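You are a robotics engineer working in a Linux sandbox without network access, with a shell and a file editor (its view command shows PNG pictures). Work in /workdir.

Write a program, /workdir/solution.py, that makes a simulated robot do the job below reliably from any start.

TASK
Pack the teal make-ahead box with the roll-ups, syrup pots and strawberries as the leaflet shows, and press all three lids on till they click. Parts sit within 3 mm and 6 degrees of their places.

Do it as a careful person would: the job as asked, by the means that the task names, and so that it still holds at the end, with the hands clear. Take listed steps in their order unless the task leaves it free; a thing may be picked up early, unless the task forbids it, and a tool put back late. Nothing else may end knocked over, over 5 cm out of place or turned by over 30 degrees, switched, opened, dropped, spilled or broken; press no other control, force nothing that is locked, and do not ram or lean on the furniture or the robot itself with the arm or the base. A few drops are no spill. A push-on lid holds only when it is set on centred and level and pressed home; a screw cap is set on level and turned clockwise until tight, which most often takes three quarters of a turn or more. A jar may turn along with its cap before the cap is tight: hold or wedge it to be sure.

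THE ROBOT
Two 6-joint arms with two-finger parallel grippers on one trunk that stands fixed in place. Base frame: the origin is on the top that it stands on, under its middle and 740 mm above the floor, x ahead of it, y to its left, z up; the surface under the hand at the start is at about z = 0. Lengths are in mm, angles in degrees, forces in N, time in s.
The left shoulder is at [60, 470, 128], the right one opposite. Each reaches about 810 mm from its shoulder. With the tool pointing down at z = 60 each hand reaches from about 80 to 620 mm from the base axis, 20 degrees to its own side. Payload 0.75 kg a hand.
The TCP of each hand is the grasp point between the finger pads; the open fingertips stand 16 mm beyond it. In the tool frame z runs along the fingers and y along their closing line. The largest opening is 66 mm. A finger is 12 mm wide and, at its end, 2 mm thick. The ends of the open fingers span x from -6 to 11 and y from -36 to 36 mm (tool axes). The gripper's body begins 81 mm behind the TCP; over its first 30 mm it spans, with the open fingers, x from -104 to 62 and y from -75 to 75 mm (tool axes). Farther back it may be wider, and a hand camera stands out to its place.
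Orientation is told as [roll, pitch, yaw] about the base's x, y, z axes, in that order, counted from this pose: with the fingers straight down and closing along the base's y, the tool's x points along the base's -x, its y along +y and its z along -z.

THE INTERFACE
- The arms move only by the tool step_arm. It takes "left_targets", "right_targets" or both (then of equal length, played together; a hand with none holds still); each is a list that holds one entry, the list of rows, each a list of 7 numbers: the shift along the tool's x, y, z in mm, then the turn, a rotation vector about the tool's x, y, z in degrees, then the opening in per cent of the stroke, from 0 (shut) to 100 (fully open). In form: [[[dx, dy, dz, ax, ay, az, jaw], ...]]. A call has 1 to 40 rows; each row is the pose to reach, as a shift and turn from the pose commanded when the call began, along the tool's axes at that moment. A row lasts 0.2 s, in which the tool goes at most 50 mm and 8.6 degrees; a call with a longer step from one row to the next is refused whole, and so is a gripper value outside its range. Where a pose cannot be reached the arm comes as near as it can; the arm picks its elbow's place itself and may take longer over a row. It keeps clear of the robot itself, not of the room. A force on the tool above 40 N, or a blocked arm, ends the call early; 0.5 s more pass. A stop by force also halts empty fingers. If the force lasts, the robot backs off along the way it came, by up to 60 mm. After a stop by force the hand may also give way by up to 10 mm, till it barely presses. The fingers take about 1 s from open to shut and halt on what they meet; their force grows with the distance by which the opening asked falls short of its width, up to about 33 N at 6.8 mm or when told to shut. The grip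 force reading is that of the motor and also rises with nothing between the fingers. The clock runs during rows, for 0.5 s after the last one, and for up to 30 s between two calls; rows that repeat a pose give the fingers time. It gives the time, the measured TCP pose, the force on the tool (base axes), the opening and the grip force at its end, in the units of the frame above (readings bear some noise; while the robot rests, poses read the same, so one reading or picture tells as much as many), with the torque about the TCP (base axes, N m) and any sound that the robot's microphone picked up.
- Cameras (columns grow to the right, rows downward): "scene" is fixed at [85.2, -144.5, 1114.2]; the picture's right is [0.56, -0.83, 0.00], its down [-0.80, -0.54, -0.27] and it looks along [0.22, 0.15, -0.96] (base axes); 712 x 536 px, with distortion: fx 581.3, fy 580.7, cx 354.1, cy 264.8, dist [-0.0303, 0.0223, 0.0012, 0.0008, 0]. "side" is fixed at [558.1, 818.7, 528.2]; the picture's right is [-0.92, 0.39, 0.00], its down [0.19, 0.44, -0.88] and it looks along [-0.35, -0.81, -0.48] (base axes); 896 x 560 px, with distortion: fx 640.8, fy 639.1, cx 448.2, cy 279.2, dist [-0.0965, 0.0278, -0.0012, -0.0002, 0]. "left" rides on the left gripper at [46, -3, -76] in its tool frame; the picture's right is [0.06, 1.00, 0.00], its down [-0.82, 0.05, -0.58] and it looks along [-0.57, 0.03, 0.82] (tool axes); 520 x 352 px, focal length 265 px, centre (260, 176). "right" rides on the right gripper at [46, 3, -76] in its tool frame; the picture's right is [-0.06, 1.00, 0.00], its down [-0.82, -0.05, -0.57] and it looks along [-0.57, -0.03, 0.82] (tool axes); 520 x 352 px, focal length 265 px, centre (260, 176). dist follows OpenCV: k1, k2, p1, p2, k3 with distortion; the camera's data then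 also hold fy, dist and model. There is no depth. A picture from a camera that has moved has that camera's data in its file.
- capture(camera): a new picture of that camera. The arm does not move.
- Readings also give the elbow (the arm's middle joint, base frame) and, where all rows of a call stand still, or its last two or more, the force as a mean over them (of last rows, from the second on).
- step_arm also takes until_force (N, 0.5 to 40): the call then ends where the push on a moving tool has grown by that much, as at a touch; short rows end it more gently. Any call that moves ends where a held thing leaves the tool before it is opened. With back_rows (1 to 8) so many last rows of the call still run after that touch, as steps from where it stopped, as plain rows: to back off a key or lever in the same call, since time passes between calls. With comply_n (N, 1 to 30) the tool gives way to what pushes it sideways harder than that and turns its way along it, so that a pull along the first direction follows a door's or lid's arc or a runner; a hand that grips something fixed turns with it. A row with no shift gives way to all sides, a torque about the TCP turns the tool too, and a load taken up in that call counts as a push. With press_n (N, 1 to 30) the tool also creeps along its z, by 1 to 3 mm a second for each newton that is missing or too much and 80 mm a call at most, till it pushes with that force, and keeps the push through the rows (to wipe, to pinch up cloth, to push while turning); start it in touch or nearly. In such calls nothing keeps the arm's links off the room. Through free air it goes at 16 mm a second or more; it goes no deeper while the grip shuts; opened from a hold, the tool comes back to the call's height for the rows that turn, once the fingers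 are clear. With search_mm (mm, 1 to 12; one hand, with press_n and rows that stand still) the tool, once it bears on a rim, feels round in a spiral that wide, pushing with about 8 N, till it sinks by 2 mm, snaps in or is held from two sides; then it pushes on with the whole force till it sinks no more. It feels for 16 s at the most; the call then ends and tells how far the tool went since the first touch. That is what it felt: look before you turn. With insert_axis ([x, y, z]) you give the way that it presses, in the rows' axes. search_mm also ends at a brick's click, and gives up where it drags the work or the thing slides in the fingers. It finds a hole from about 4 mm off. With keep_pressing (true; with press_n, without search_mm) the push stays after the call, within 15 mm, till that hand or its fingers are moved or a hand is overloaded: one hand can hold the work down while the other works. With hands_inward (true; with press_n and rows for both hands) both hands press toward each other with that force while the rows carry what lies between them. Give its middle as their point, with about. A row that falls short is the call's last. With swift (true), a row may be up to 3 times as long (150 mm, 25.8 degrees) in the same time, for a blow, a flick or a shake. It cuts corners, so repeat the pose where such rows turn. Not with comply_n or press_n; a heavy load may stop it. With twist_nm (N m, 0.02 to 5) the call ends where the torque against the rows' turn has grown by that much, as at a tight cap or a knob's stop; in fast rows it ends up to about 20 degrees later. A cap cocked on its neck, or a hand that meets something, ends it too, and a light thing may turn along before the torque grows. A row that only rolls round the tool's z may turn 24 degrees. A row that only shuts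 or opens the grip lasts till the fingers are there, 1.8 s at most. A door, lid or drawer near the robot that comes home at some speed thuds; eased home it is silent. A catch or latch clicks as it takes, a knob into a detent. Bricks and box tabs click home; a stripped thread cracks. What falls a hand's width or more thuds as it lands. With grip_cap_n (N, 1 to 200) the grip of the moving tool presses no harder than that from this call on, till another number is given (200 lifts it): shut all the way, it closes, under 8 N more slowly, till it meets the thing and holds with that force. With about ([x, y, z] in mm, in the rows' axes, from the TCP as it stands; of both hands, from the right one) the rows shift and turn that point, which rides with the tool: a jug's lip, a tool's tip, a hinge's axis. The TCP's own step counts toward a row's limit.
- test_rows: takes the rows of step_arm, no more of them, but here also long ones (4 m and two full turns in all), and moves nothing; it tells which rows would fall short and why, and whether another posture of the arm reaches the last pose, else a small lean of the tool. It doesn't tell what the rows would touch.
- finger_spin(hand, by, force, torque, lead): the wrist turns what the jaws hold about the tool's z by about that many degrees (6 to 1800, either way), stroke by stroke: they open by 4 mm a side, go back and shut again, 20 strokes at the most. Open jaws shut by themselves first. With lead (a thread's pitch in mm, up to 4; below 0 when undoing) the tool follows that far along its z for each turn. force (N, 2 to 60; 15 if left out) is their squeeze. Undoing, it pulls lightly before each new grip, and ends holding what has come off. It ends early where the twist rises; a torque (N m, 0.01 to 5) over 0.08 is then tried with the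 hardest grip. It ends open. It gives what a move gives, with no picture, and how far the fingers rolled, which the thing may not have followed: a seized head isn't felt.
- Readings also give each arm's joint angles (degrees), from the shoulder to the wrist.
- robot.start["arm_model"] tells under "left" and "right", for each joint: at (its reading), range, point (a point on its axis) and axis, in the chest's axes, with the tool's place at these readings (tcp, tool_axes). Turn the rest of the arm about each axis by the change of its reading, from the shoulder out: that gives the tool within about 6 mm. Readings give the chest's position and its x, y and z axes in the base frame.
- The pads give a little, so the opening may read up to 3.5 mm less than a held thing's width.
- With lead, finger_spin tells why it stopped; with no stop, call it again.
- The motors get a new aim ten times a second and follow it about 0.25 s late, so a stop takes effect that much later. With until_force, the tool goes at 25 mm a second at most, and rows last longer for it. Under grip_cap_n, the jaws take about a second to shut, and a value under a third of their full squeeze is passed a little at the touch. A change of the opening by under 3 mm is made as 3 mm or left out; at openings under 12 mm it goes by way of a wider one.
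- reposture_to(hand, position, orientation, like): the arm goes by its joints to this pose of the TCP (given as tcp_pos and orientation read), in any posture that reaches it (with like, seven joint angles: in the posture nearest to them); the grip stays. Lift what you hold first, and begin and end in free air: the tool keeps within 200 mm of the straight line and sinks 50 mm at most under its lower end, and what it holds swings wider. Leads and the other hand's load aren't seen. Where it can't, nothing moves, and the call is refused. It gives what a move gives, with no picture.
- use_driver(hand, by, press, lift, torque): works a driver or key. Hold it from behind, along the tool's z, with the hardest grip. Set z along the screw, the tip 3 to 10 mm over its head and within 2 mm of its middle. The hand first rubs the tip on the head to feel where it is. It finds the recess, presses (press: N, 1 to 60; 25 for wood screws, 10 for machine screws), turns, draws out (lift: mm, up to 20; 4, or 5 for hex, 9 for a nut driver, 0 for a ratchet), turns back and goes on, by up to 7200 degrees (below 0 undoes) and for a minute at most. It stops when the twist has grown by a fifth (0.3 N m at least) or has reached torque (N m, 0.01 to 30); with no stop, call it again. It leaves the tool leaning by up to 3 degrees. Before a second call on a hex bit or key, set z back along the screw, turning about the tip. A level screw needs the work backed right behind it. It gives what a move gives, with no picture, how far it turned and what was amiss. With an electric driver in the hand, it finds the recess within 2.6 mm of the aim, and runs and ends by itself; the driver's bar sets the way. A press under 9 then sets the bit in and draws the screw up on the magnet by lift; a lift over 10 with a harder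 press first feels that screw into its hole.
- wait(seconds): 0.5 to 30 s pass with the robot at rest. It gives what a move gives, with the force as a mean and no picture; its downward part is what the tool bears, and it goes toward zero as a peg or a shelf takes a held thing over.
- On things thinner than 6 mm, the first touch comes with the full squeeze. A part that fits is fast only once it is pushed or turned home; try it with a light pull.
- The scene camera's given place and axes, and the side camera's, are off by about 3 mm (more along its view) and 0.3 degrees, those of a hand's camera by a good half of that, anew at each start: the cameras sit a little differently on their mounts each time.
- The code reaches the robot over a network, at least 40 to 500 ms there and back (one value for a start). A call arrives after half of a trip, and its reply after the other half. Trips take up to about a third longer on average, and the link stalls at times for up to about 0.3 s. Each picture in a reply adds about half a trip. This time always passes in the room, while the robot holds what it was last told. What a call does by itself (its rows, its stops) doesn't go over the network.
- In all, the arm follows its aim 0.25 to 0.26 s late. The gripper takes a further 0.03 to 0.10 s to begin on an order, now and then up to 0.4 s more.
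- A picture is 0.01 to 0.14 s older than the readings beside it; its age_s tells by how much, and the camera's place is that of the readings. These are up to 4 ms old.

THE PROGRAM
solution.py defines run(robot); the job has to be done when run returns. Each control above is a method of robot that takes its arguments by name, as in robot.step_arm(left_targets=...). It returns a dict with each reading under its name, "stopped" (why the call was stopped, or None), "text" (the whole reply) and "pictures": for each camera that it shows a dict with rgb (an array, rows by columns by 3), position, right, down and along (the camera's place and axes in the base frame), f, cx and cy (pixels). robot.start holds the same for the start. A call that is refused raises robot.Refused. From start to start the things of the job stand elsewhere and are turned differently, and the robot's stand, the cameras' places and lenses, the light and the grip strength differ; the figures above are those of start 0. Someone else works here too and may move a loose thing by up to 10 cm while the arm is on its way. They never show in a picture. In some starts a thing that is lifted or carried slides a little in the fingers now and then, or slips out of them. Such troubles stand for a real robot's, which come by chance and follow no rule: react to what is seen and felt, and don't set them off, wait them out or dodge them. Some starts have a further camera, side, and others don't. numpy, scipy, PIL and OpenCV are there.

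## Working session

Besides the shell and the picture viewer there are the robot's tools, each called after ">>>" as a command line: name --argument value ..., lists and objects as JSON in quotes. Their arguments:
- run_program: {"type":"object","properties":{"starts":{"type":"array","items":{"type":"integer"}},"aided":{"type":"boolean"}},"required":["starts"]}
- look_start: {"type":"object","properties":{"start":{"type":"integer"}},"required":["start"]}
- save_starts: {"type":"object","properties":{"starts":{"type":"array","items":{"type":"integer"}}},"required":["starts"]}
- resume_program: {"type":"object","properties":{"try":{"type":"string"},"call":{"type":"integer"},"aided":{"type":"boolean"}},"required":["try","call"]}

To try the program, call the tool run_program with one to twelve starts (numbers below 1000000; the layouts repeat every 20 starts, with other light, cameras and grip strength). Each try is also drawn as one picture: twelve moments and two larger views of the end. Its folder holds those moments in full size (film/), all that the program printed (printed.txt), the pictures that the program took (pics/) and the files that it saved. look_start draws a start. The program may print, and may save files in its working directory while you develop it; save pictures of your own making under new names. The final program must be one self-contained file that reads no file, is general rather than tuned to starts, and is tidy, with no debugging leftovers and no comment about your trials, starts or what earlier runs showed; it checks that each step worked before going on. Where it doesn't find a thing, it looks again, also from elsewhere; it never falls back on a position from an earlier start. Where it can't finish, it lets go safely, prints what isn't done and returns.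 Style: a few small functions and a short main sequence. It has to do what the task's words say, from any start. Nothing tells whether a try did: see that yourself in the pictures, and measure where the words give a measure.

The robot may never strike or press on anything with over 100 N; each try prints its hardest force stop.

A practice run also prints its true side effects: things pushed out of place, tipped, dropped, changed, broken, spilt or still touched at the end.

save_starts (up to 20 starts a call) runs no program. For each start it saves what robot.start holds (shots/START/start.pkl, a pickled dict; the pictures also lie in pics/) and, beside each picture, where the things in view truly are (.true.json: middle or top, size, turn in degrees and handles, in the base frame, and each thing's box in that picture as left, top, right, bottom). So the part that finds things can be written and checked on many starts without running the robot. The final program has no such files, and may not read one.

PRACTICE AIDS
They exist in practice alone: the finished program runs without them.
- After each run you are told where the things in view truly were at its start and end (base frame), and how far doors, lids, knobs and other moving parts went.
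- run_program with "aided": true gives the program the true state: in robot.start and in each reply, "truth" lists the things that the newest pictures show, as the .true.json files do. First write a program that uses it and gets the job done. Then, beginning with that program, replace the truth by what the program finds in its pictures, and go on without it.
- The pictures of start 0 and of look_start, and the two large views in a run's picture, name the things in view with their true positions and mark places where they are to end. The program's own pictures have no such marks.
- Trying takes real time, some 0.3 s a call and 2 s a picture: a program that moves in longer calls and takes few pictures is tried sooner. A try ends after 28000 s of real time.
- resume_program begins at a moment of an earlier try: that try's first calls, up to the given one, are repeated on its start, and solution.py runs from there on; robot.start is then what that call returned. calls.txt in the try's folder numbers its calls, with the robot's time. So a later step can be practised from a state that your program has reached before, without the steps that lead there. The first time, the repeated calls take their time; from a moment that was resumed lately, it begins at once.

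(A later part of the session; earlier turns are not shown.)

```bash
cd /workdir; cat dev/src/a_geometry.py dev/src/b_vision.py
```

```text
"""Packs the make-ahead box as its leaflet shows and presses the three lids on.

The scene camera finds the things; the hand cameras measure them by matching
outlines of known shapes. The same pictures calibrate the arms, whose motor
readings are some degrees off. Lengths are in mm, angles in degrees.
"""
from collections import namedtuple
from contextlib import suppress
from dataclasses import dataclass
from functools import cached_property, lru_cache
from itertools import islice, product

import cv2
import numpy as np
from numpy.linalg import inv, norm
from scipy import ndimage
from scipy.linalg import block_diag
from scipy.signal import fftconvolve
from scipy.spatial import ConvexHull
from scipy.spatial.transform import Rotation


# ---------------------------------------------------------------- geometry

def pose(place=(0, 0, 0), turn=(0, 0, 0)):
    """A 4 x 4 pose from a place and a rotation vector."""
    T = np.eye(4)
    T[:3, :3] = cv2.Rodrigues(np.radians(np.asarray(turn, float)))[0]
    T[:3, 3] = place
    return T


def level(x=0, y=0, z=0, yaw=0):
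    return pose((x, y, z), (0, 0, yaw))


def twist(T):
    """The place and the rotation vector of a pose, as six numbers."""
    return np.r_[T[:3, 3], Rotation.from_matrix(T[:3, :3]).as_rotvec(degrees=True)]


def nudged(T, step):
    return T @ pose(step[:3], step[3:])


DOWN = pose(turn=(0, 180, 0))


def raised(T, height):
    return level(z=height) @ T


def adjoint(T):
    """Turns small steps of the frame T into steps of the frame that T is told in."""
    R = T[:3, :3]
    return np.block([[R, np.radians(np.cross(T[:3, 3], R, axisb=0, axisc=0))], [0 * R, R]])


def heading(T):
    return np.degrees(np.arctan2(T[1, 0], T[0, 0]))


def upright(T, z=None):
    """The level pose with the same place and heading, or else at this height."""
    return level(T[0, 3], T[1, 3], T[2, 3] if z is None else z, heading(T))


def apart(A, B):
    """The distance between two poses, seen from above."""
    return norm(A[:2, 3] - B[:2, 3])


def wrap(angle, period=360):
    return (angle + period / 2) % period - period / 2


def carried(T, points):
    return np.asarray(points, float) @ T[:3, :3].T + T[:3, 3]


def variances(*spreads):
    return np.diag(np.square(np.array(spreads, float)))


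def block(xs, ys, zs):
    return np.array([(x, y, z) for x in xs for y in ys for z in zs], float)


def lathe(profile, sides=32):
    """The corners of a round solid from its (radius, height) profile."""
    a = np.arange(sides) * 2 * np.pi / sides
    return np.vstack([np.c_[r * np.cos(a), r * np.sin(a), np.full(sides, z)] for r, z in profile])


def rounded(x, y, radius, profile, steps=3):
    """Copies of an (outset, height) profile round a rectangle with round corners."""
    out, z = np.array(profile, float).T
    loop = []
    for k, (sx, sy) in enumerate([(1, 1), (-1, 1), (-1, -1), (1, -1)]):
        for a in (k + np.linspace(0, 1, steps + 1)) * np.pi / 2:
            loop.append(np.c_[sx * (x - radius) + (radius + out) * np.cos(a),
                              sy * (y - radius) + (radius + out) * np.sin(a), z])
    return loop


def wall(loop):
    """The convex pieces between neighbouring profiles of a closed loop."""
    return [np.r_[a, b] for a, b in zip(loop, loop[1:] + loop[:1]) if norm(a - b) > 1e-6]


class Shape:
    """A union of convex solids, with sample points along its edges."""

    def __init__(self, solids, spacing=3.0):
        hulls = [ConvexHull(points) for points in solids]
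        self.corners = [h.points[h.vertices] for h in hulls]
        self.planes = [np.unique(h.equations.round(5), axis=0) for h in hulls]
        every = np.vstack(self.corners)
        self.bounds = block(*zip(every.min(0), every.max(0)))
        samples = []
        for k, hull in enumerate(hulls):
            rows = self._edge_samples(hull, spacing)
            for planes in self.planes[:k] + self.planes[k + 1:]:
                rows = rows[(rows[:, :3] @ planes[:, :3].T + planes[:, 3]).max(1) > 0.02]
            samples.append(rows)
        samples = np.vstack(samples)
        self.points, self.along, self.face_a, self.face_b = np.split(samples[:, :12], 4, axis=1)
        self.length, self.broad_a, self.broad_b = samples[:, 12], samples[:, 13] > 20, samples[:, 14] > 20
        self.sharp = (self.face_a * self.face_b).sum(1) < 0.6

    @staticmethod
    def _edge_samples(hull, spacing):
        rows, normals = [], hull.equations[:, :3]
        for i, triangle in enumerate(hull.simplices):
            for corner, j in enumerate(hull.neighbors[i]):
                if j > i and normals[i] @ normals[j] < 0.9999:
                    a, b = hull.points[np.delete(triangle, corner)]
                    size = norm(b - a)
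                    n = max(1, round(size / spacing))
                    breadths = norm(np.cross(hull.points[hull.simplices[[i, j]]] - a, b - a), axis=2).max(1) / size
                    rows += [[*(a + (b - a) * (m + 0.5) / n), *(b - a) / size,
                              *normals[i], *normals[j], size / n, *breadths] for m in range(n)]
        return np.array(rows)

    @staticmethod
    def _near(seen, rays, grow):
        """Which rays pass through the rectangle round these points of a camera's frame."""
        if seen[:, 2].min() < 5:
            return np.full(len(rays), seen[:, 2].max() > 5)
        flat, margin = seen[:, :2] / seen[:, 2:], (2 * abs(grow) + 0.1) / seen[:, 2].min()
        return ((rays[:, :2] > flat.min(0) - margin) & (rays[:, :2] < flat.max(0) + margin)).all(1)

    def depth(self, T, rays, grow=0.0):
        """How deep the rays (x, y, 1) of a camera go before they meet the shape at T."""
        depth, back = np.full(len(rays), np.inf), inv(T)
        if not self._near(carried(T, self.bounds), rays, grow).any():
            return depth
        origin, ways = back[:3, 3], rays @ back[:3, :3].T
        for corners, planes in zip(self.corners, self.planes):
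            near = self._near(carried(T, corners), rays, grow)
            if near.any():
                slope = ways[near] @ planes[:, :3].T + 1e-12
                t = -(planes[:, :3] @ origin + planes[:, 3] - grow) / slope
                enter, leave = np.where(slope < 0, t, 0).max(1), np.where(slope > 0, t, np.inf).min(1)
                depth[near] = np.minimum(depth[near], np.where(enter < leave, enter, np.inf))
        return depth

    def gap(self, points):
        """About how far the nearest of these points is from the shape, up to 15; negative inside."""
        low, high = self.bounds[0] - 15, self.bounds[-1] + 15
        points = points[((points > low) & (points < high)).all(1)]
        return min((points @ planes[:, :3].T + planes[:, 3]).max(1).min(initial=15) for planes in self.planes)


# ---------------------------------------------------------------- pictures

GRAZE = 0.3
WOOD = np.array([190, 152, 110])
WOOD_RANGE = ((18, 46), (0.25, 0.58), (60, 252))
SHINE_RANGE = ((-99, 999), (-1, 0.28), (150, 999))


def in_range(image, bounds):
    """From 0 to 1: whether colours lie within soft bounds of hue, saturation and value."""
    hsv = cv2.cvtColor(image.astype(np.float32), cv2.COLOR_RGB2HSV)
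    hsv[..., 0] = (hsv[..., 0] + 60) % 360 - 60
    low, high = np.array(bounds, float).T
    return np.clip(np.minimum(hsv - low, high - hsv) / (4, 0.12, 50) + 0.5, 0, 1).prod(-1)


class View:
    """A picture without distortion."""

    def __init__(self, picture):
        rgb = picture["rgb"]
        self.focal = picture["f"]
        self.centre = np.array([picture["cx"], picture["cy"]]) - 0.5
        if picture.get("dist") is not None:
            u, v = self.centre
            given = np.array([[self.focal, 0, u], [0, picture["fy"], v], [0, 0, 1]])
            ideal = np.array([[self.focal, 0, u], [0, self.focal, v], [0, 0, 1]])
            rgb = cv2.undistort(rgb, given, np.array(picture["dist"], float), None, ideal)
        self.image = cv2.GaussianBlur(rgb.astype(np.float32), (0, 0), 0.6)
        self.size = np.array(rgb.shape[1::-1])
        turn = Rotation.from_matrix(np.c_[picture["right"], picture["down"], picture["along"]])
        self.told_pose = pose(picture["position"], turn.as_rotvec(degrees=True))

    def pixels(self, points):
        return points[..., :2] / points[..., 2:] * self.focal + self.centre

    def rays(self, pixels):
        return np.c_[(pixels - self.centre) / self.focal, np.ones(len(pixels))]

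    def holds(self, pixels):
        return ((pixels > 3) & (pixels < self.size - 4)).all(-1)

    def colours(self, pixels):
        return cv2.remap(self.image, pixels.astype(np.float32), None, cv2.INTER_LINEAR,
                         borderMode=cv2.BORDER_REPLICATE)

    @cached_property
    def balance(self):
        """The gains that undo light and colour cast, with the table top as a white card."""
        wood = in_range(self.image, WOOD_RANGE) > 0.5
        return WOOD / np.median(self.image[wood], axis=0) if wood.mean() > 0.03 else 1


class Outline:
    """The edges of a shape that a view shows, given the shape's pose T in the camera."""

    def __init__(self, view, shape, T, covers=()):
        points, turn = carried(T, shape.points), T[:3, :3]
        rays = points @ turn / norm(points, axis=1, keepdims=True)
        a, b = -(shape.face_a * rays).sum(1), -(shape.face_b * rays).sum(1)
        drawn = np.where(shape.sharp, (a > 0) | (b > 0), a * b < 0)
        # A broad face at a grazing angle mirrors what lies beyond it, so its far edge does not show.
        mirror = (np.maximum(a, b) < GRAZE) & np.where(a > b, shape.broad_a, shape.broad_b)
        i = np.flatnonzero(drawn & ~mirror & (points[:, 2] > 20))
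        i = i[view.holds(view.pixels(points[i]))]
        for cover, place, grow in [*covers, (shape, T, -0.1)]:
            i = i[cover.depth(place, points[i] / points[i, 2:], grow) > points[i, 2] - 0.3]
        points, self.index = points[i], i
        self.pixels, self.play = view.pixels(points), 0.3 * view.focal / points[:, 2]
        step = view.pixels(points + 0.1 * shape.along[i] @ turn.T) - self.pixels + 1e-9
        self.tangent = step / norm(step, axis=1, keepdims=True)
        self.normal = self.tangent @ [[0, 1], [-1, 0]]
        inside = [np.isfinite(shape.depth(T, view.rays(self.pixels + s * self.normal))) for s in (0.6, -0.6)]
        self.normal[inside[0]] *= -1
        self.outer = inside[0] != inside[1]
        self.weight = np.minimum(10 * norm(step, axis=1) * shape.length[i], 6) * np.where(self.outer, 1, 0.3)
        pull = np.c_[self.normal, -(self.normal * points[:, :2]).sum(1) / points[:, 2]]
        pull = pull * view.focal / points[:, 2:] @ turn
        self.slopes = np.c_[pull, np.radians(np.cross(shape.points[i], pull))]

    def evidence(self, view, tints, reach):
        """Where edges cross each sample's normal, and how much each looks like the shape's."""
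        steps = np.arange(-2 * reach - 6, 2 * reach + 7) / 2
        line = self.pixels[:, None] + steps[:, None] * self.normal[:, None]
        strips = [view.colours(line + s * self.tangent[:, None]) for s in (-1, 0, 1)]
        colour = sum(strips) / 3
        scale = ndimage.uniform_filter1d(colour.mean(2), 9, axis=1) + 40
        change = norm(np.roll(colour, -1, 1) - np.roll(colour, 1, 1), axis=2) / scale
        sideways = norm(strips[2] - strips[0], axis=2) / scale / 2
        before, after = np.roll(change, 1, 1), np.roll(change, -1, 1)
        peak = (change > before) & (change >= after) & (abs(steps) <= reach)
        offset = steps + peak * 0.25 * (before - after) / np.minimum(before - 2 * change + after, -1e-6)
        hues = np.array([tint(colour) for tint in tints])
        drop = np.clip((np.roll(hues, 4, 2) - np.roll(hues, -4, 2)).max(0), -0.2, 0.8)
        likeness = np.where(self.outer[:, None], 0.2 + drop, 0.6)
        return offset, peak * likeness * change ** 2 / (change ** 2 + 4 * sideways ** 2 + 0.04 ** 2)


def best_guess(outline, strength, doubt, reach):
    """The step of pose, among those that the doubt allows, that lays most samples on edges."""
    random = np.random.default_rng(0)
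    rows, middle = np.arange(len(strength))[:, None], strength.shape[1] // 2
    mean, spread, firmness = np.zeros(6), doubt, inv(doubt)
    for blur in np.geomspace(max(reach / 5, 1.5), 0.8, 6):
        field = np.minimum(ndimage.gaussian_filter1d(strength, 2 * blur, axis=1) * 5 * blur, 1)
        guesses = random.multivariate_normal(mean, spread, 600, check_valid="ignore")
        columns = np.clip(np.rint(2 * outline.slopes @ guesses.T).astype(int) + middle, 0, 2 * middle)
        score = 0.1 * outline.weight @ field[rows, columns] - 0.5 * (guesses @ firmness * guesses).sum(1)
        best = guesses[np.argsort(score)[-30:]]
        mean, spread = best[-8:].mean(0), 1.5 * np.cov(best.T)
    return mean


Fit = namedtuple("Fit", "pose information pull share score length surprise")


def match(view, shape, tints, T, doubt, covers=()):
    """Lays a shape on its edges, starting from T with the covariance doubt.

    Gives the pose, the information and the pull that the edges have on it, and how much
    they confirm of the silhouette (share) and of the whole length of edges in view (score);
    None if little is in view.
    """
    expected, firmness = T, inv(doubt)
    for stage in range(4):
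        outline = Outline(view, shape, T, covers)
        if outline.weight.sum() < 25:
            return None
        J = outline.slopes
        if stage == 0:
            reach = int(np.clip(3 * np.sqrt(np.percentile((J @ doubt * J).sum(1), 80)), 3, 60))
            T = nudged(T, best_guess(outline, outline.evidence(view, tints, reach)[1], doubt, reach))
            continue
        offset, strength = outline.evidence(view, tints, 7)
        step, so_far = np.zeros(6), twist(inv(expected) @ T)
        for blur in np.geomspace(2.5 / stage, 0.6, 6):
            miss, width = offset - (J @ step)[:, None], np.hypot(blur, outline.play)
            vote = strength * np.exp(-0.5 * (miss / width[:, None]) ** 2)
            total = vote.sum(1)
            weight = outline.weight * total / (total + 0.15) / (15 * width ** 2)
            information = J.T @ (J * weight[:, None])
            pull = J.T @ (weight * (vote * miss).sum(1) / (total + 1e-9))
            step += np.linalg.solve(information + firmness, pull - firmness @ (so_far + step))
        T = nudged(T, step)
    confirmed = np.minimum(total / np.where(outline.outer, 0.6, 0.45), 1)
    share, score = (np.average(confirmed, weights=outline.weight * k + 1e-6) for k in (outline.outer, 1))
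    shift = twist(inv(expected) @ T)
    return Fit(T, information, firmness @ shift, share, score, outline.weight.sum(), shift @ firmness @ shift)


def dullness(view, shape, T):
    """How much of the top edge of a plate at T fails to shine white."""
    half, _, top = shape.bounds[-1]
    pixels = view.pixels(carried(T, block(np.linspace(6 - half, half - 6, 25), (-1.5, 0, 1.5), [top])))
    shine = in_range(view.colours(pixels.reshape(25, 3, 2)) * view.balance, SHINE_RANGE).max(1)
    return 1 - np.average(shine, weights=view.holds(pixels[1::3]) + 1e-6)


CELL = 2.5
TABLE = np.stack(np.meshgrid(np.arange(-40, 600, CELL), np.arange(-620, 660, CELL), indexing="ij"), -1)
OPEN_TABLE = (TABLE[..., 0] < 540) & (norm(TABLE, axis=2) > 130)


def footprint(solids, yaw):
    """A pattern that is positive under the solids and negative round them."""
    corners = [carried(level(yaw=yaw), solid)[:, 1::-1] / CELL for solid in solids]
    half = int(abs(np.vstack(corners)).max()) + 7

    def filled(groups):
        mask = np.zeros((2 * half + 1, 2 * half + 1), np.uint8)
        for points in groups:
            cv2.fillConvexPoly(mask, cv2.convexHull(np.rint((points + half) * 8).astype(np.int32)), 1, shift=3)
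        return mask

    inside, distance = filled(corners), ndimage.distance_transform_edt(1 - filled([np.vstack(corners)]))
    round_it = (distance > 1) & (distance < 5)
    return (inside / inside.sum() - round_it / round_it.sum()).astype(np.float32)


def roundness(plan, radius):
    """Up to 1: how much of a circle round each cell the edges of a picture follow."""
    slopes = cv2.Sobel(plan, -1, 1, 0) + 1j * cv2.Sobel(plan, -1, 0, 1)
    edges = (slopes ** 2).sum(-1)
    edges /= abs(edges) + (0.5 * plan.mean(-1) + 20) ** 2
    steps = np.arange(-12, 13) * CELL
    ways = steps + 1j * steps[:, None]
    ring = np.exp(-((abs(ways) - radius) / CELL) ** 2 - 2j * np.angle(ways))
    return fftconvolve(edges, ring / abs(ring).sum(), "same").real


def likely_places(view, camera, kind):
    """Where a kind of thing stands out in its colour or by its round rim: (x, y, yaw), the likeliest first."""
    solids = kind.solids[:kind.coloured]
    corners = np.vstack(solids)
    likeness = np.max([in_range(view.image * view.balance, colour) for colour in kind.colours], axis=0)
    layers, plans = np.dstack([kind.tints[0](view.image), likeness]).astype(np.float32), []
    for z in [kind.top] if kind.rim else np.linspace(corners[:, 2].min(), corners[:, 2].max(), 5)[2:]:
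        seen = carried(inv(camera), np.dstack([TABLE, np.full(TABLE.shape[:2], z + 3 - kind.bottom)]))
        pixels = view.pixels(np.maximum(seen, (-np.inf, -np.inf, 1))).astype(np.float32)
        plans.append(cv2.remap(layers, pixels, None, cv2.INTER_LINEAR, borderMode=cv2.BORDER_REPLICATE))
    plan = np.mean(plans, axis=0)
    yaws = [0] if len(kind.turns) > 2 else np.arange(0, 180, np.degrees(5 / abs(corners[:, :2]).max()))
    patterns = [footprint(solids, yaw) for yaw in yaws]
    coloured = plan[..., 1] * (view.holds(pixels) & OPEN_TABLE)
    scores = np.array([cv2.filter2D(coloured, -1, pattern.clip(0)) for pattern in patterns])
    if kind.rim:
        scores = (roundness(view.colours(pixels), kind.rim) - 0.4) * np.clip(2.5 * scores, 0, 1)
    else:
        scores *= [cv2.filter2D(plan.sum(-1), -1, pattern) for pattern in patterns]
    best, room = scores.max(0), max(13, int(np.ptp(corners[:, :2], axis=0).min() / CELL))
    peaks = np.argwhere((best == ndimage.maximum_filter(best, room)) & (best > 0.04))
    peaks = sorted(map(tuple, peaks), key=lambda cell: -best[cell])
    return [(*TABLE[i, j], yaws[scores[:, i, j].argmax()]) for i, j in peaks]
```

```bash
cd /workdir; cat dev/src/c_parts.py dev/src/d_belief.py
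```

```text
# ---------------------------------------------------------------- the parts
# A part's origin is the middle of its underside, a roll-up's is on its axis.
# The box's x points to its pot end.

SIGNS = (-1, 1)
TRAY_FLOOR = 4.3
CRADLES = (64.15, -64.15, 26.1, -26.1)    # where the roll-ups lie across the rack


def box_solids():
    solids = wall(rounded(114.8, 93, 6.8, [(-3.2, 0), (0, 3.2), (0, 55.2), (-0.8, 56), (-2.2, 56),
                                           (-3, 55.2), (-3, 0.5)]))
    ring = wall(rounded(21.65, 21.65, 21.65, [(0, 1), (0, 10.9), (-2.15, 10.9), (-2.15, 1)], 4))
    for s in SIGNS:
        solids += [block((17, 58), (s * y - 1.43, s * y + 1.43), (1, 13)) for y in (20.55, 73.55)]
        solids += [block((56.6, 59.4), (s * 19.4, s * 74.7), (1, 13.01))]
        solids += [block((8.1 + k * 2.6, 8.1 + k * 5.45), (s * 83.3, s * 91), (1, 42.5)) for k in SIGNS]
        solids += [block((106, 113), (s * 2.6, s * 5.45), (1, 42.5))]
        solids += [piece + (83.2, s * 47, 0) for piece in ring]
    return solids + [block((-112.3, 112.3), (-90.5, 90.5), (0.6, 3))]


def divider_solids(half, ribs):
    plate = np.r_[block((4.7 - half, half - 4.7), (-2, 2), [0]), block((-half, half), (-2, 2), (4.7, 46))]
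    return [plate] + [block((s * 2.6, s * 5.5), (-6, 6), (0.2, 38.5)) for s in SIGNS if ribs]


def rack_solids():
    solids = [block((-54, 54), (-86, 86), (0, 3)), block((-29.8, 29.8), (-1.8, 1.8), (1, 40))]
    for s in SIGNS:
        for k in SIGNS:
            solids += [block((s * 50.9, s * 53.9), (k * 12, k * 79), (1, 12))]
            solids += [block((s * 31.2, s * 36.9), (k * y - 1.85, k * y + 1.85), (1, 15))
                       for y in (10.5, 41.65, 48.6, 79.7)]
    return solids


def roll_solids():
    profile = [(10.7, -47.6), (12.8, -44.8), (12.8, 44.8), (10.7, 47.6)]
    return [lathe(profile)[:, [2, 0, 1]]]


def pot_solids():
    collar = rounded(21.4, 21.4, 21.4, [(0, 26.5), (0, 33), (-1.9, 33), (-1.9, 26.5)], 6)
    return [lathe([(18.3, 0), (19.4, 26.6)])] + wall(collar)


def berry_solids():
    profile = [(7.4, -18.5), (11.1, -17.5), (15.1, -12), (16.6, -5), (15.4, 2), (13.2, 9), (9.7, 16),
               (5.6, 22), (1.5, 23.6)]
    lying = level(-0.95, -0.3, 14.2, -9.3) @ pose(turn=(0, 24.2, 0))
    return [carried(lying, lathe(profile, 24)[:, [2, 0, 1]])]


def handle_solids():
    return [np.vstack(rounded(34.8, 7.8, 2, [(0, 12), (0, 25.3), (-1.7, 27)], 2))]


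def tray_solids():
    rim = [(-1, 0), (0, 3), (0, 9.5), (-1, 10.5), (-2.5, 10.5), (-3.5, 9.5), (-4, 0.2)]
    return wall(rounded(160, 155, 14, rim)) + [np.vstack(rounded(158, 153, 12, [(0, 0.1), (0, TRAY_FLOOR)]))]


def both_fingers(finger, opening):
    return [(np.array(finger) + (0, opening / 2, 0)) * (1, s, 1) for s in SIGNS]


PAD = (3, 0, 16)          # the middle of the fingertips, in the tool's frame
FINGER_OUTLINE = [(8.75, 0, 16), (-1.5, 0, 16), (23.2, 36.7, -60), (-29.85, 7.9, -62)]
FINGER = np.r_[block((-1.5, 8.75), (0, 1.5), [16]), block((-18, 18), (1, 18.5), [-24]),
               block((-28, 29), (2.5, 26), [-48]), block((-22, 22), (3, 26), [-78])]
HAND = [block((-22, 22), (-75, 75), (-105, -78.5)), block((-35, 25), (-30, 30), (-240, -100)),
        block((-104, -30), (-32, 32), (-150, -101))]
CAMERA = block((30, 70), (-24, 24), (-100, -62))
HAND_SKIN = Shape(HAND + [CAMERA], 25).points


@lru_cache
def hand_shape(opening):
    return Shape(both_fingers(FINGER, opening) + HAND + [CAMERA], 5)


def contrast(more, less, gain):
    """A tint that tells how much the colour channels 'more' outweigh the channels 'less'."""
    def tint(colours):
        a, b = colours[..., more].mean(-1), colours[..., less].mean(-1)
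        return gain * (a - b) / (a + b + 20)
    return tint


def teal(colours):
    return np.clip(contrast([1, 2], [0], 5)(colours), -0.1, 1)


def white(colours):
    return np.log(colours.min(-1) + 20)


def bright(colours):
    return 2 * white(colours)


def golden(colours):
    red, green, blue = np.moveaxis(colours, -1, 0)
    hue = (green - blue) / (abs(red - blue) + 3) + 0.3 * blue / (red + 5)
    return np.clip(np.minimum(WARM(colours), 7.5 * (hue - 0.45)), -0.3, 2)


def yellow(colours):
    red, green, blue = np.moveaxis(colours, -1, 0)
    return np.clip(4 * np.minimum(2 * green - red - blue, red - blue) / (green + 20), -0.1, 2.5)


def black(colours):
    return np.clip((110 - colours.max(-1)) / 50, 0, 1)


WARM, COOL, RED = contrast([0], [2], 2.5), contrast([2], [0], 4), contrast([0], [1], 2.5)
TEAL_RANGE = ((160, 200), (0.36, 2), (20, 999))
WHITE_RANGE = ((-99, 999), (-1, 0.36), (105, 999))
ROUND, HALVES = range(0, 360, 15), (0, 180)
SLANTS = list(product((0, -12, 12, -24, 24), (0, -12, 12)))


@dataclass(eq=False)
class Kind:
    """A kind of thing: how it looks, and how it is held."""

    name: str
    count: int
    solids: list
    tints: list               # functions of colour, one of which falls across its silhouette
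    colours: list             # bounds of hue, saturation and value
    coloured: int = 1         # so many of the first solids show those colours
    rim: float = 0            # the radius of a round rim by which it is told sooner than by colour
    clear: tuple = ()         # further solids, which are milky and show no sure outline
    turns: tuple = HALVES     # the turns about z that leave it the same
    twins: tuple = (0,)       # the turns at which it looks much alike
    plate: bool = False       # it is a thin white plate, which any long bright edge resembles
    holds: tuple = ()         # x, y, z where the fingers may close on it, and the yaw of their closing line from y
    past: float = 0           # how far the fingertips go past that point
    peek: float = 0           # how far back the open hand has to stay for its camera to see the near end
    width: float = 0          # between the fingers
    taper: float = 0          # how much narrower it is where they close across its x
    squeeze: float = 200      # N
    leans: tuple = ((0, 0),)  # how the tool may lean sideways and backward
    catches: tuple = ()       # further holds, good only for fishing it out of a corner
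    soft: bool = False        # it flattens in the grip
    vague: float = 0          # the share by which its size may seem to differ
    swing: tuple = (0.3, 2.5, 0.3)  # how far it is apt to turn between the fingers, in the tool's axes
    axes: tuple = (0, 2)      # those of its axes whose direction can be seen

    def __post_init__(self):
        self.shape = Shape(self.solids)
        self.body = Shape([*self.solids, *self.clear]) if self.clear else self.shape
        self.bottom, self.top = self.body.bounds[[0, -1], 2]

    def doubt(self, shift, rise, tilt):
        """A covariance of its pose, with a yaw that moves its ends about as far as the shift."""
        yaw = 0 if self.turns is ROUND else np.degrees(0.8 * shift / abs(self.shape.bounds[:, :2]).max())
        return variances(shift, shift, rise, tilt, tilt, yaw + 0.1)

    def grips(self, fishing):
        """The poses in which the tool can hold it, apart from those that its symmetry gives."""
        holds, leans = (self.catches, SLANTS) if fishing else (self.holds, self.leans)
        spins, tips = HALVES if len(self.turns) == 1 else [0], pose((-PAD[0], 0, self.past - PAD[2]))
        return [level(*hold) @ level(yaw=spin) @ pose(turn=(*lean, 0)) @ DOWN @ tips
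                for hold, spin, lean in product(holds, spins, leans)]

    def girth(self, grip):
        """Its width between the fingers in this grip."""
        return self.width - self.taper * (1 - grip[0, 1] ** 2)

    def encloses(self, other, T):
        """Whether the middle of another kind of thing at T lies within its bounds."""
        middle, bounds = carried(T, other.shape.bounds.mean(0)), self.body.bounds
        return (abs(middle - bounds.mean(0)) < np.ptp(bounds, axis=0) / 2 + 2).all()

    def fills(self, opening):
        """Whether fingers that have shut to this opening hold it."""
        return max(1.5, self.width - self.taper - 8) < opening < self.width + 3


TRAY = Kind("tray", 2, tray_solids(), [COOL], [((-99, 999), (-1, 0.35), (35, 999))], coloured=16, twins=(0, 90))
BOX = Kind("box", 1, box_solids(), [teal], [TEAL_RANGE], coloured=16, turns=(0,), twins=HALVES, vague=0.006,
           holds=[(-113.3, 0, 42, 90), (-14, 91.5, 42), (-14, -91.5, 42)], past=12, width=3, swing=(3, 3, 1))
LID = Kind("box lid", 1, handle_solids(), [teal], [TEAL_RANGE],
           clear=[block((-118.5, 118.5), (-96.5, 96.5), (0, 12))],
           holds=[(0, 0, 21)], past=4, width=15.6, leans=[(0, 0), (0, -14), (0, 14)])
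RACK = Kind("rack", 1, rack_solids(), [WARM], [((17, 31), (0.5, 2), (90, 999))],
            holds=[(0, 0, 30)], past=10, width=3.6)
LONG = Kind("long divider", 1, divider_solids(88.5, True), [white], [WHITE_RANGE], plate=True,
            holds=[(0, 0, 32)], past=6, width=12, leans=[(0, 0), (0, -20), (0, 20)])
SHORT = Kind("short divider", 1, divider_solids(50, False), [white], [WHITE_RANGE], plate=True,
             holds=[(0, 0, 37)], past=10, width=4, leans=[(0, 0), (0, -20), (0, 20)])
ROLL = Kind("roll-up", 4, roll_solids(), [golden], [((27, 40), (0.56, 2), (40, 999))], axes=(0,),
            holds=[(0, 0, 0), (-9, 0, 1.5), (9, 0, 1.5)], past=5, peek=13, width=25.6, squeeze=1.5, soft=True,
            vague=0.015, leans=[(lean, 0) for lean in (0, -11, 11, -17, 17)])
CAP = Kind("pot lid", 2, [lathe([(24.1, 0), (24.1, 10.5)])], [yellow], [((39, 62), (0.52, 2), (60, 999))],
           turns=ROUND, axes=(2,), holds=[(0, 0, 6)], past=3.5, width=48, squeeze=8,
           leans=[(0, 0), (0, 12), (0, 24)])
BERRY = Kind("strawberry", 2, berry_solids(), [RED], [((-15, 12), (0.5, 2), (30, 999))],
             turns=(0,), twins=range(0, 360, 30), axes=(0,),
             holds=[(0, 0, 11.2, 90)], past=6.5, width=43, taper=10, squeeze=5, swing=(1, 0, 1), vague=0.025,
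             leans=list(product((0, -3.5, 3.5), (0, -10, 10))),
             catches=[(0, 0, 16, 90), *[(-4, 0, 17.5, yaw) for yaw in range(-60, 61, 20)]])
POT = Kind("syrup pot", 2, pot_solids(), [contrast([0], [1], 5), bright],
           [((8, 29), (0.25, 2), (40, 999)), WHITE_RANGE],     # glare may turn the syrup white
           rim=20, turns=ROUND, axes=(2,), holds=[(0, 0, 29.5)], past=7, width=42, squeeze=8,
           leans=[(0, 0), (0, -12)])
KINDS = [TRAY, BOX, LID, RACK, ROLL, CAP, BERRY, LONG, SHORT, POT]


# ---------------------------------------------------------------- what is where

class Belief:
    """A Kalman filter over the poses of cameras and things and the errors of the arms."""

    def __init__(self):
        self.links, self.doubt = [], np.zeros((0, 0))

    def add(self, link, doubt):
        self.links.append(link)
        self.doubt = block_diag(self.doubt, doubt)
        return slice(len(self.doubt) - len(doubt), len(self.doubt))

    def between(self, camera, thing):
        """The thing's pose in the camera, its slopes in the filter's state, and its covariance."""
        place = thing.place()
        J = thing.slopes(place) - camera.slopes(place)
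        T = inv(camera.place()) @ place
        shake = adjoint(inv(T)) @ variances(0.2, 0.2, 0.3, 0.05, 0.05, 0.05) @ adjoint(inv(T)).T
        misfit = variances(*[norm(T[:3, 3]) / 1200] * 3, 0.1, 0.1, 0.1)
        misfit[:3, :3] += np.outer(inv(T)[:3, 3], inv(T)[:3, 3]) * thing.vague ** 2
        return T, J, J @ self.doubt @ J.T + shake + misfit

    def update(self, camera, thing, fit):
        so_far = np.zeros(len(self.doubt))
        for _ in range(3):
            T, J, spread = self.between(camera, thing)
            gain = self.doubt @ J.T @ inv(np.eye(6) + fit.information @ spread)
            total = gain @ (fit.information @ (twist(inv(T) @ fit.pose) + J @ so_far) + fit.pull)
            for link in self.links:
                link.correct((total - so_far)[link.span])
            so_far = total
        self.doubt -= gain @ fit.information @ J @ self.doubt
        self.doubt = (self.doubt + self.doubt.T) / 2


class Link:
    """A frame with an uncertain pose, fixed in the room or riding on a parent link."""

    def __init__(self, belief, T, doubt, parent=None, vague=0):
        self.belief, self.pose, self.parent, self.vague = belief, T, parent, vague
        self.span = belief.add(self, doubt)

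    def place(self):
        return self.parent.place() @ self.pose if self.parent else self.pose

    def ancestors(self):
        return [self.parent, *self.parent.ancestors()] if self.parent else []

    def own_slopes(self):
        return np.eye(6)

    def slopes(self, frame):
        """How a frame that rides on this link moves with the filter's state."""
        J = self.parent.slopes(frame) if self.parent else np.zeros((6, len(self.belief.doubt)))
        J[:, self.span] = adjoint(inv(frame) @ self.place()) @ self.own_slopes()
        return J

    def correct(self, step):
        self.pose = nudged(self.pose, step)

    def loosen(self, doubt):
        self.belief.doubt[self.span, self.span] += doubt

    def restart(self, T, doubt, parent=None):
        self.pose, self.parent = T, parent
        self.belief.doubt[self.span] = self.belief.doubt[:, self.span] = 0
        self.loosen(doubt)
```

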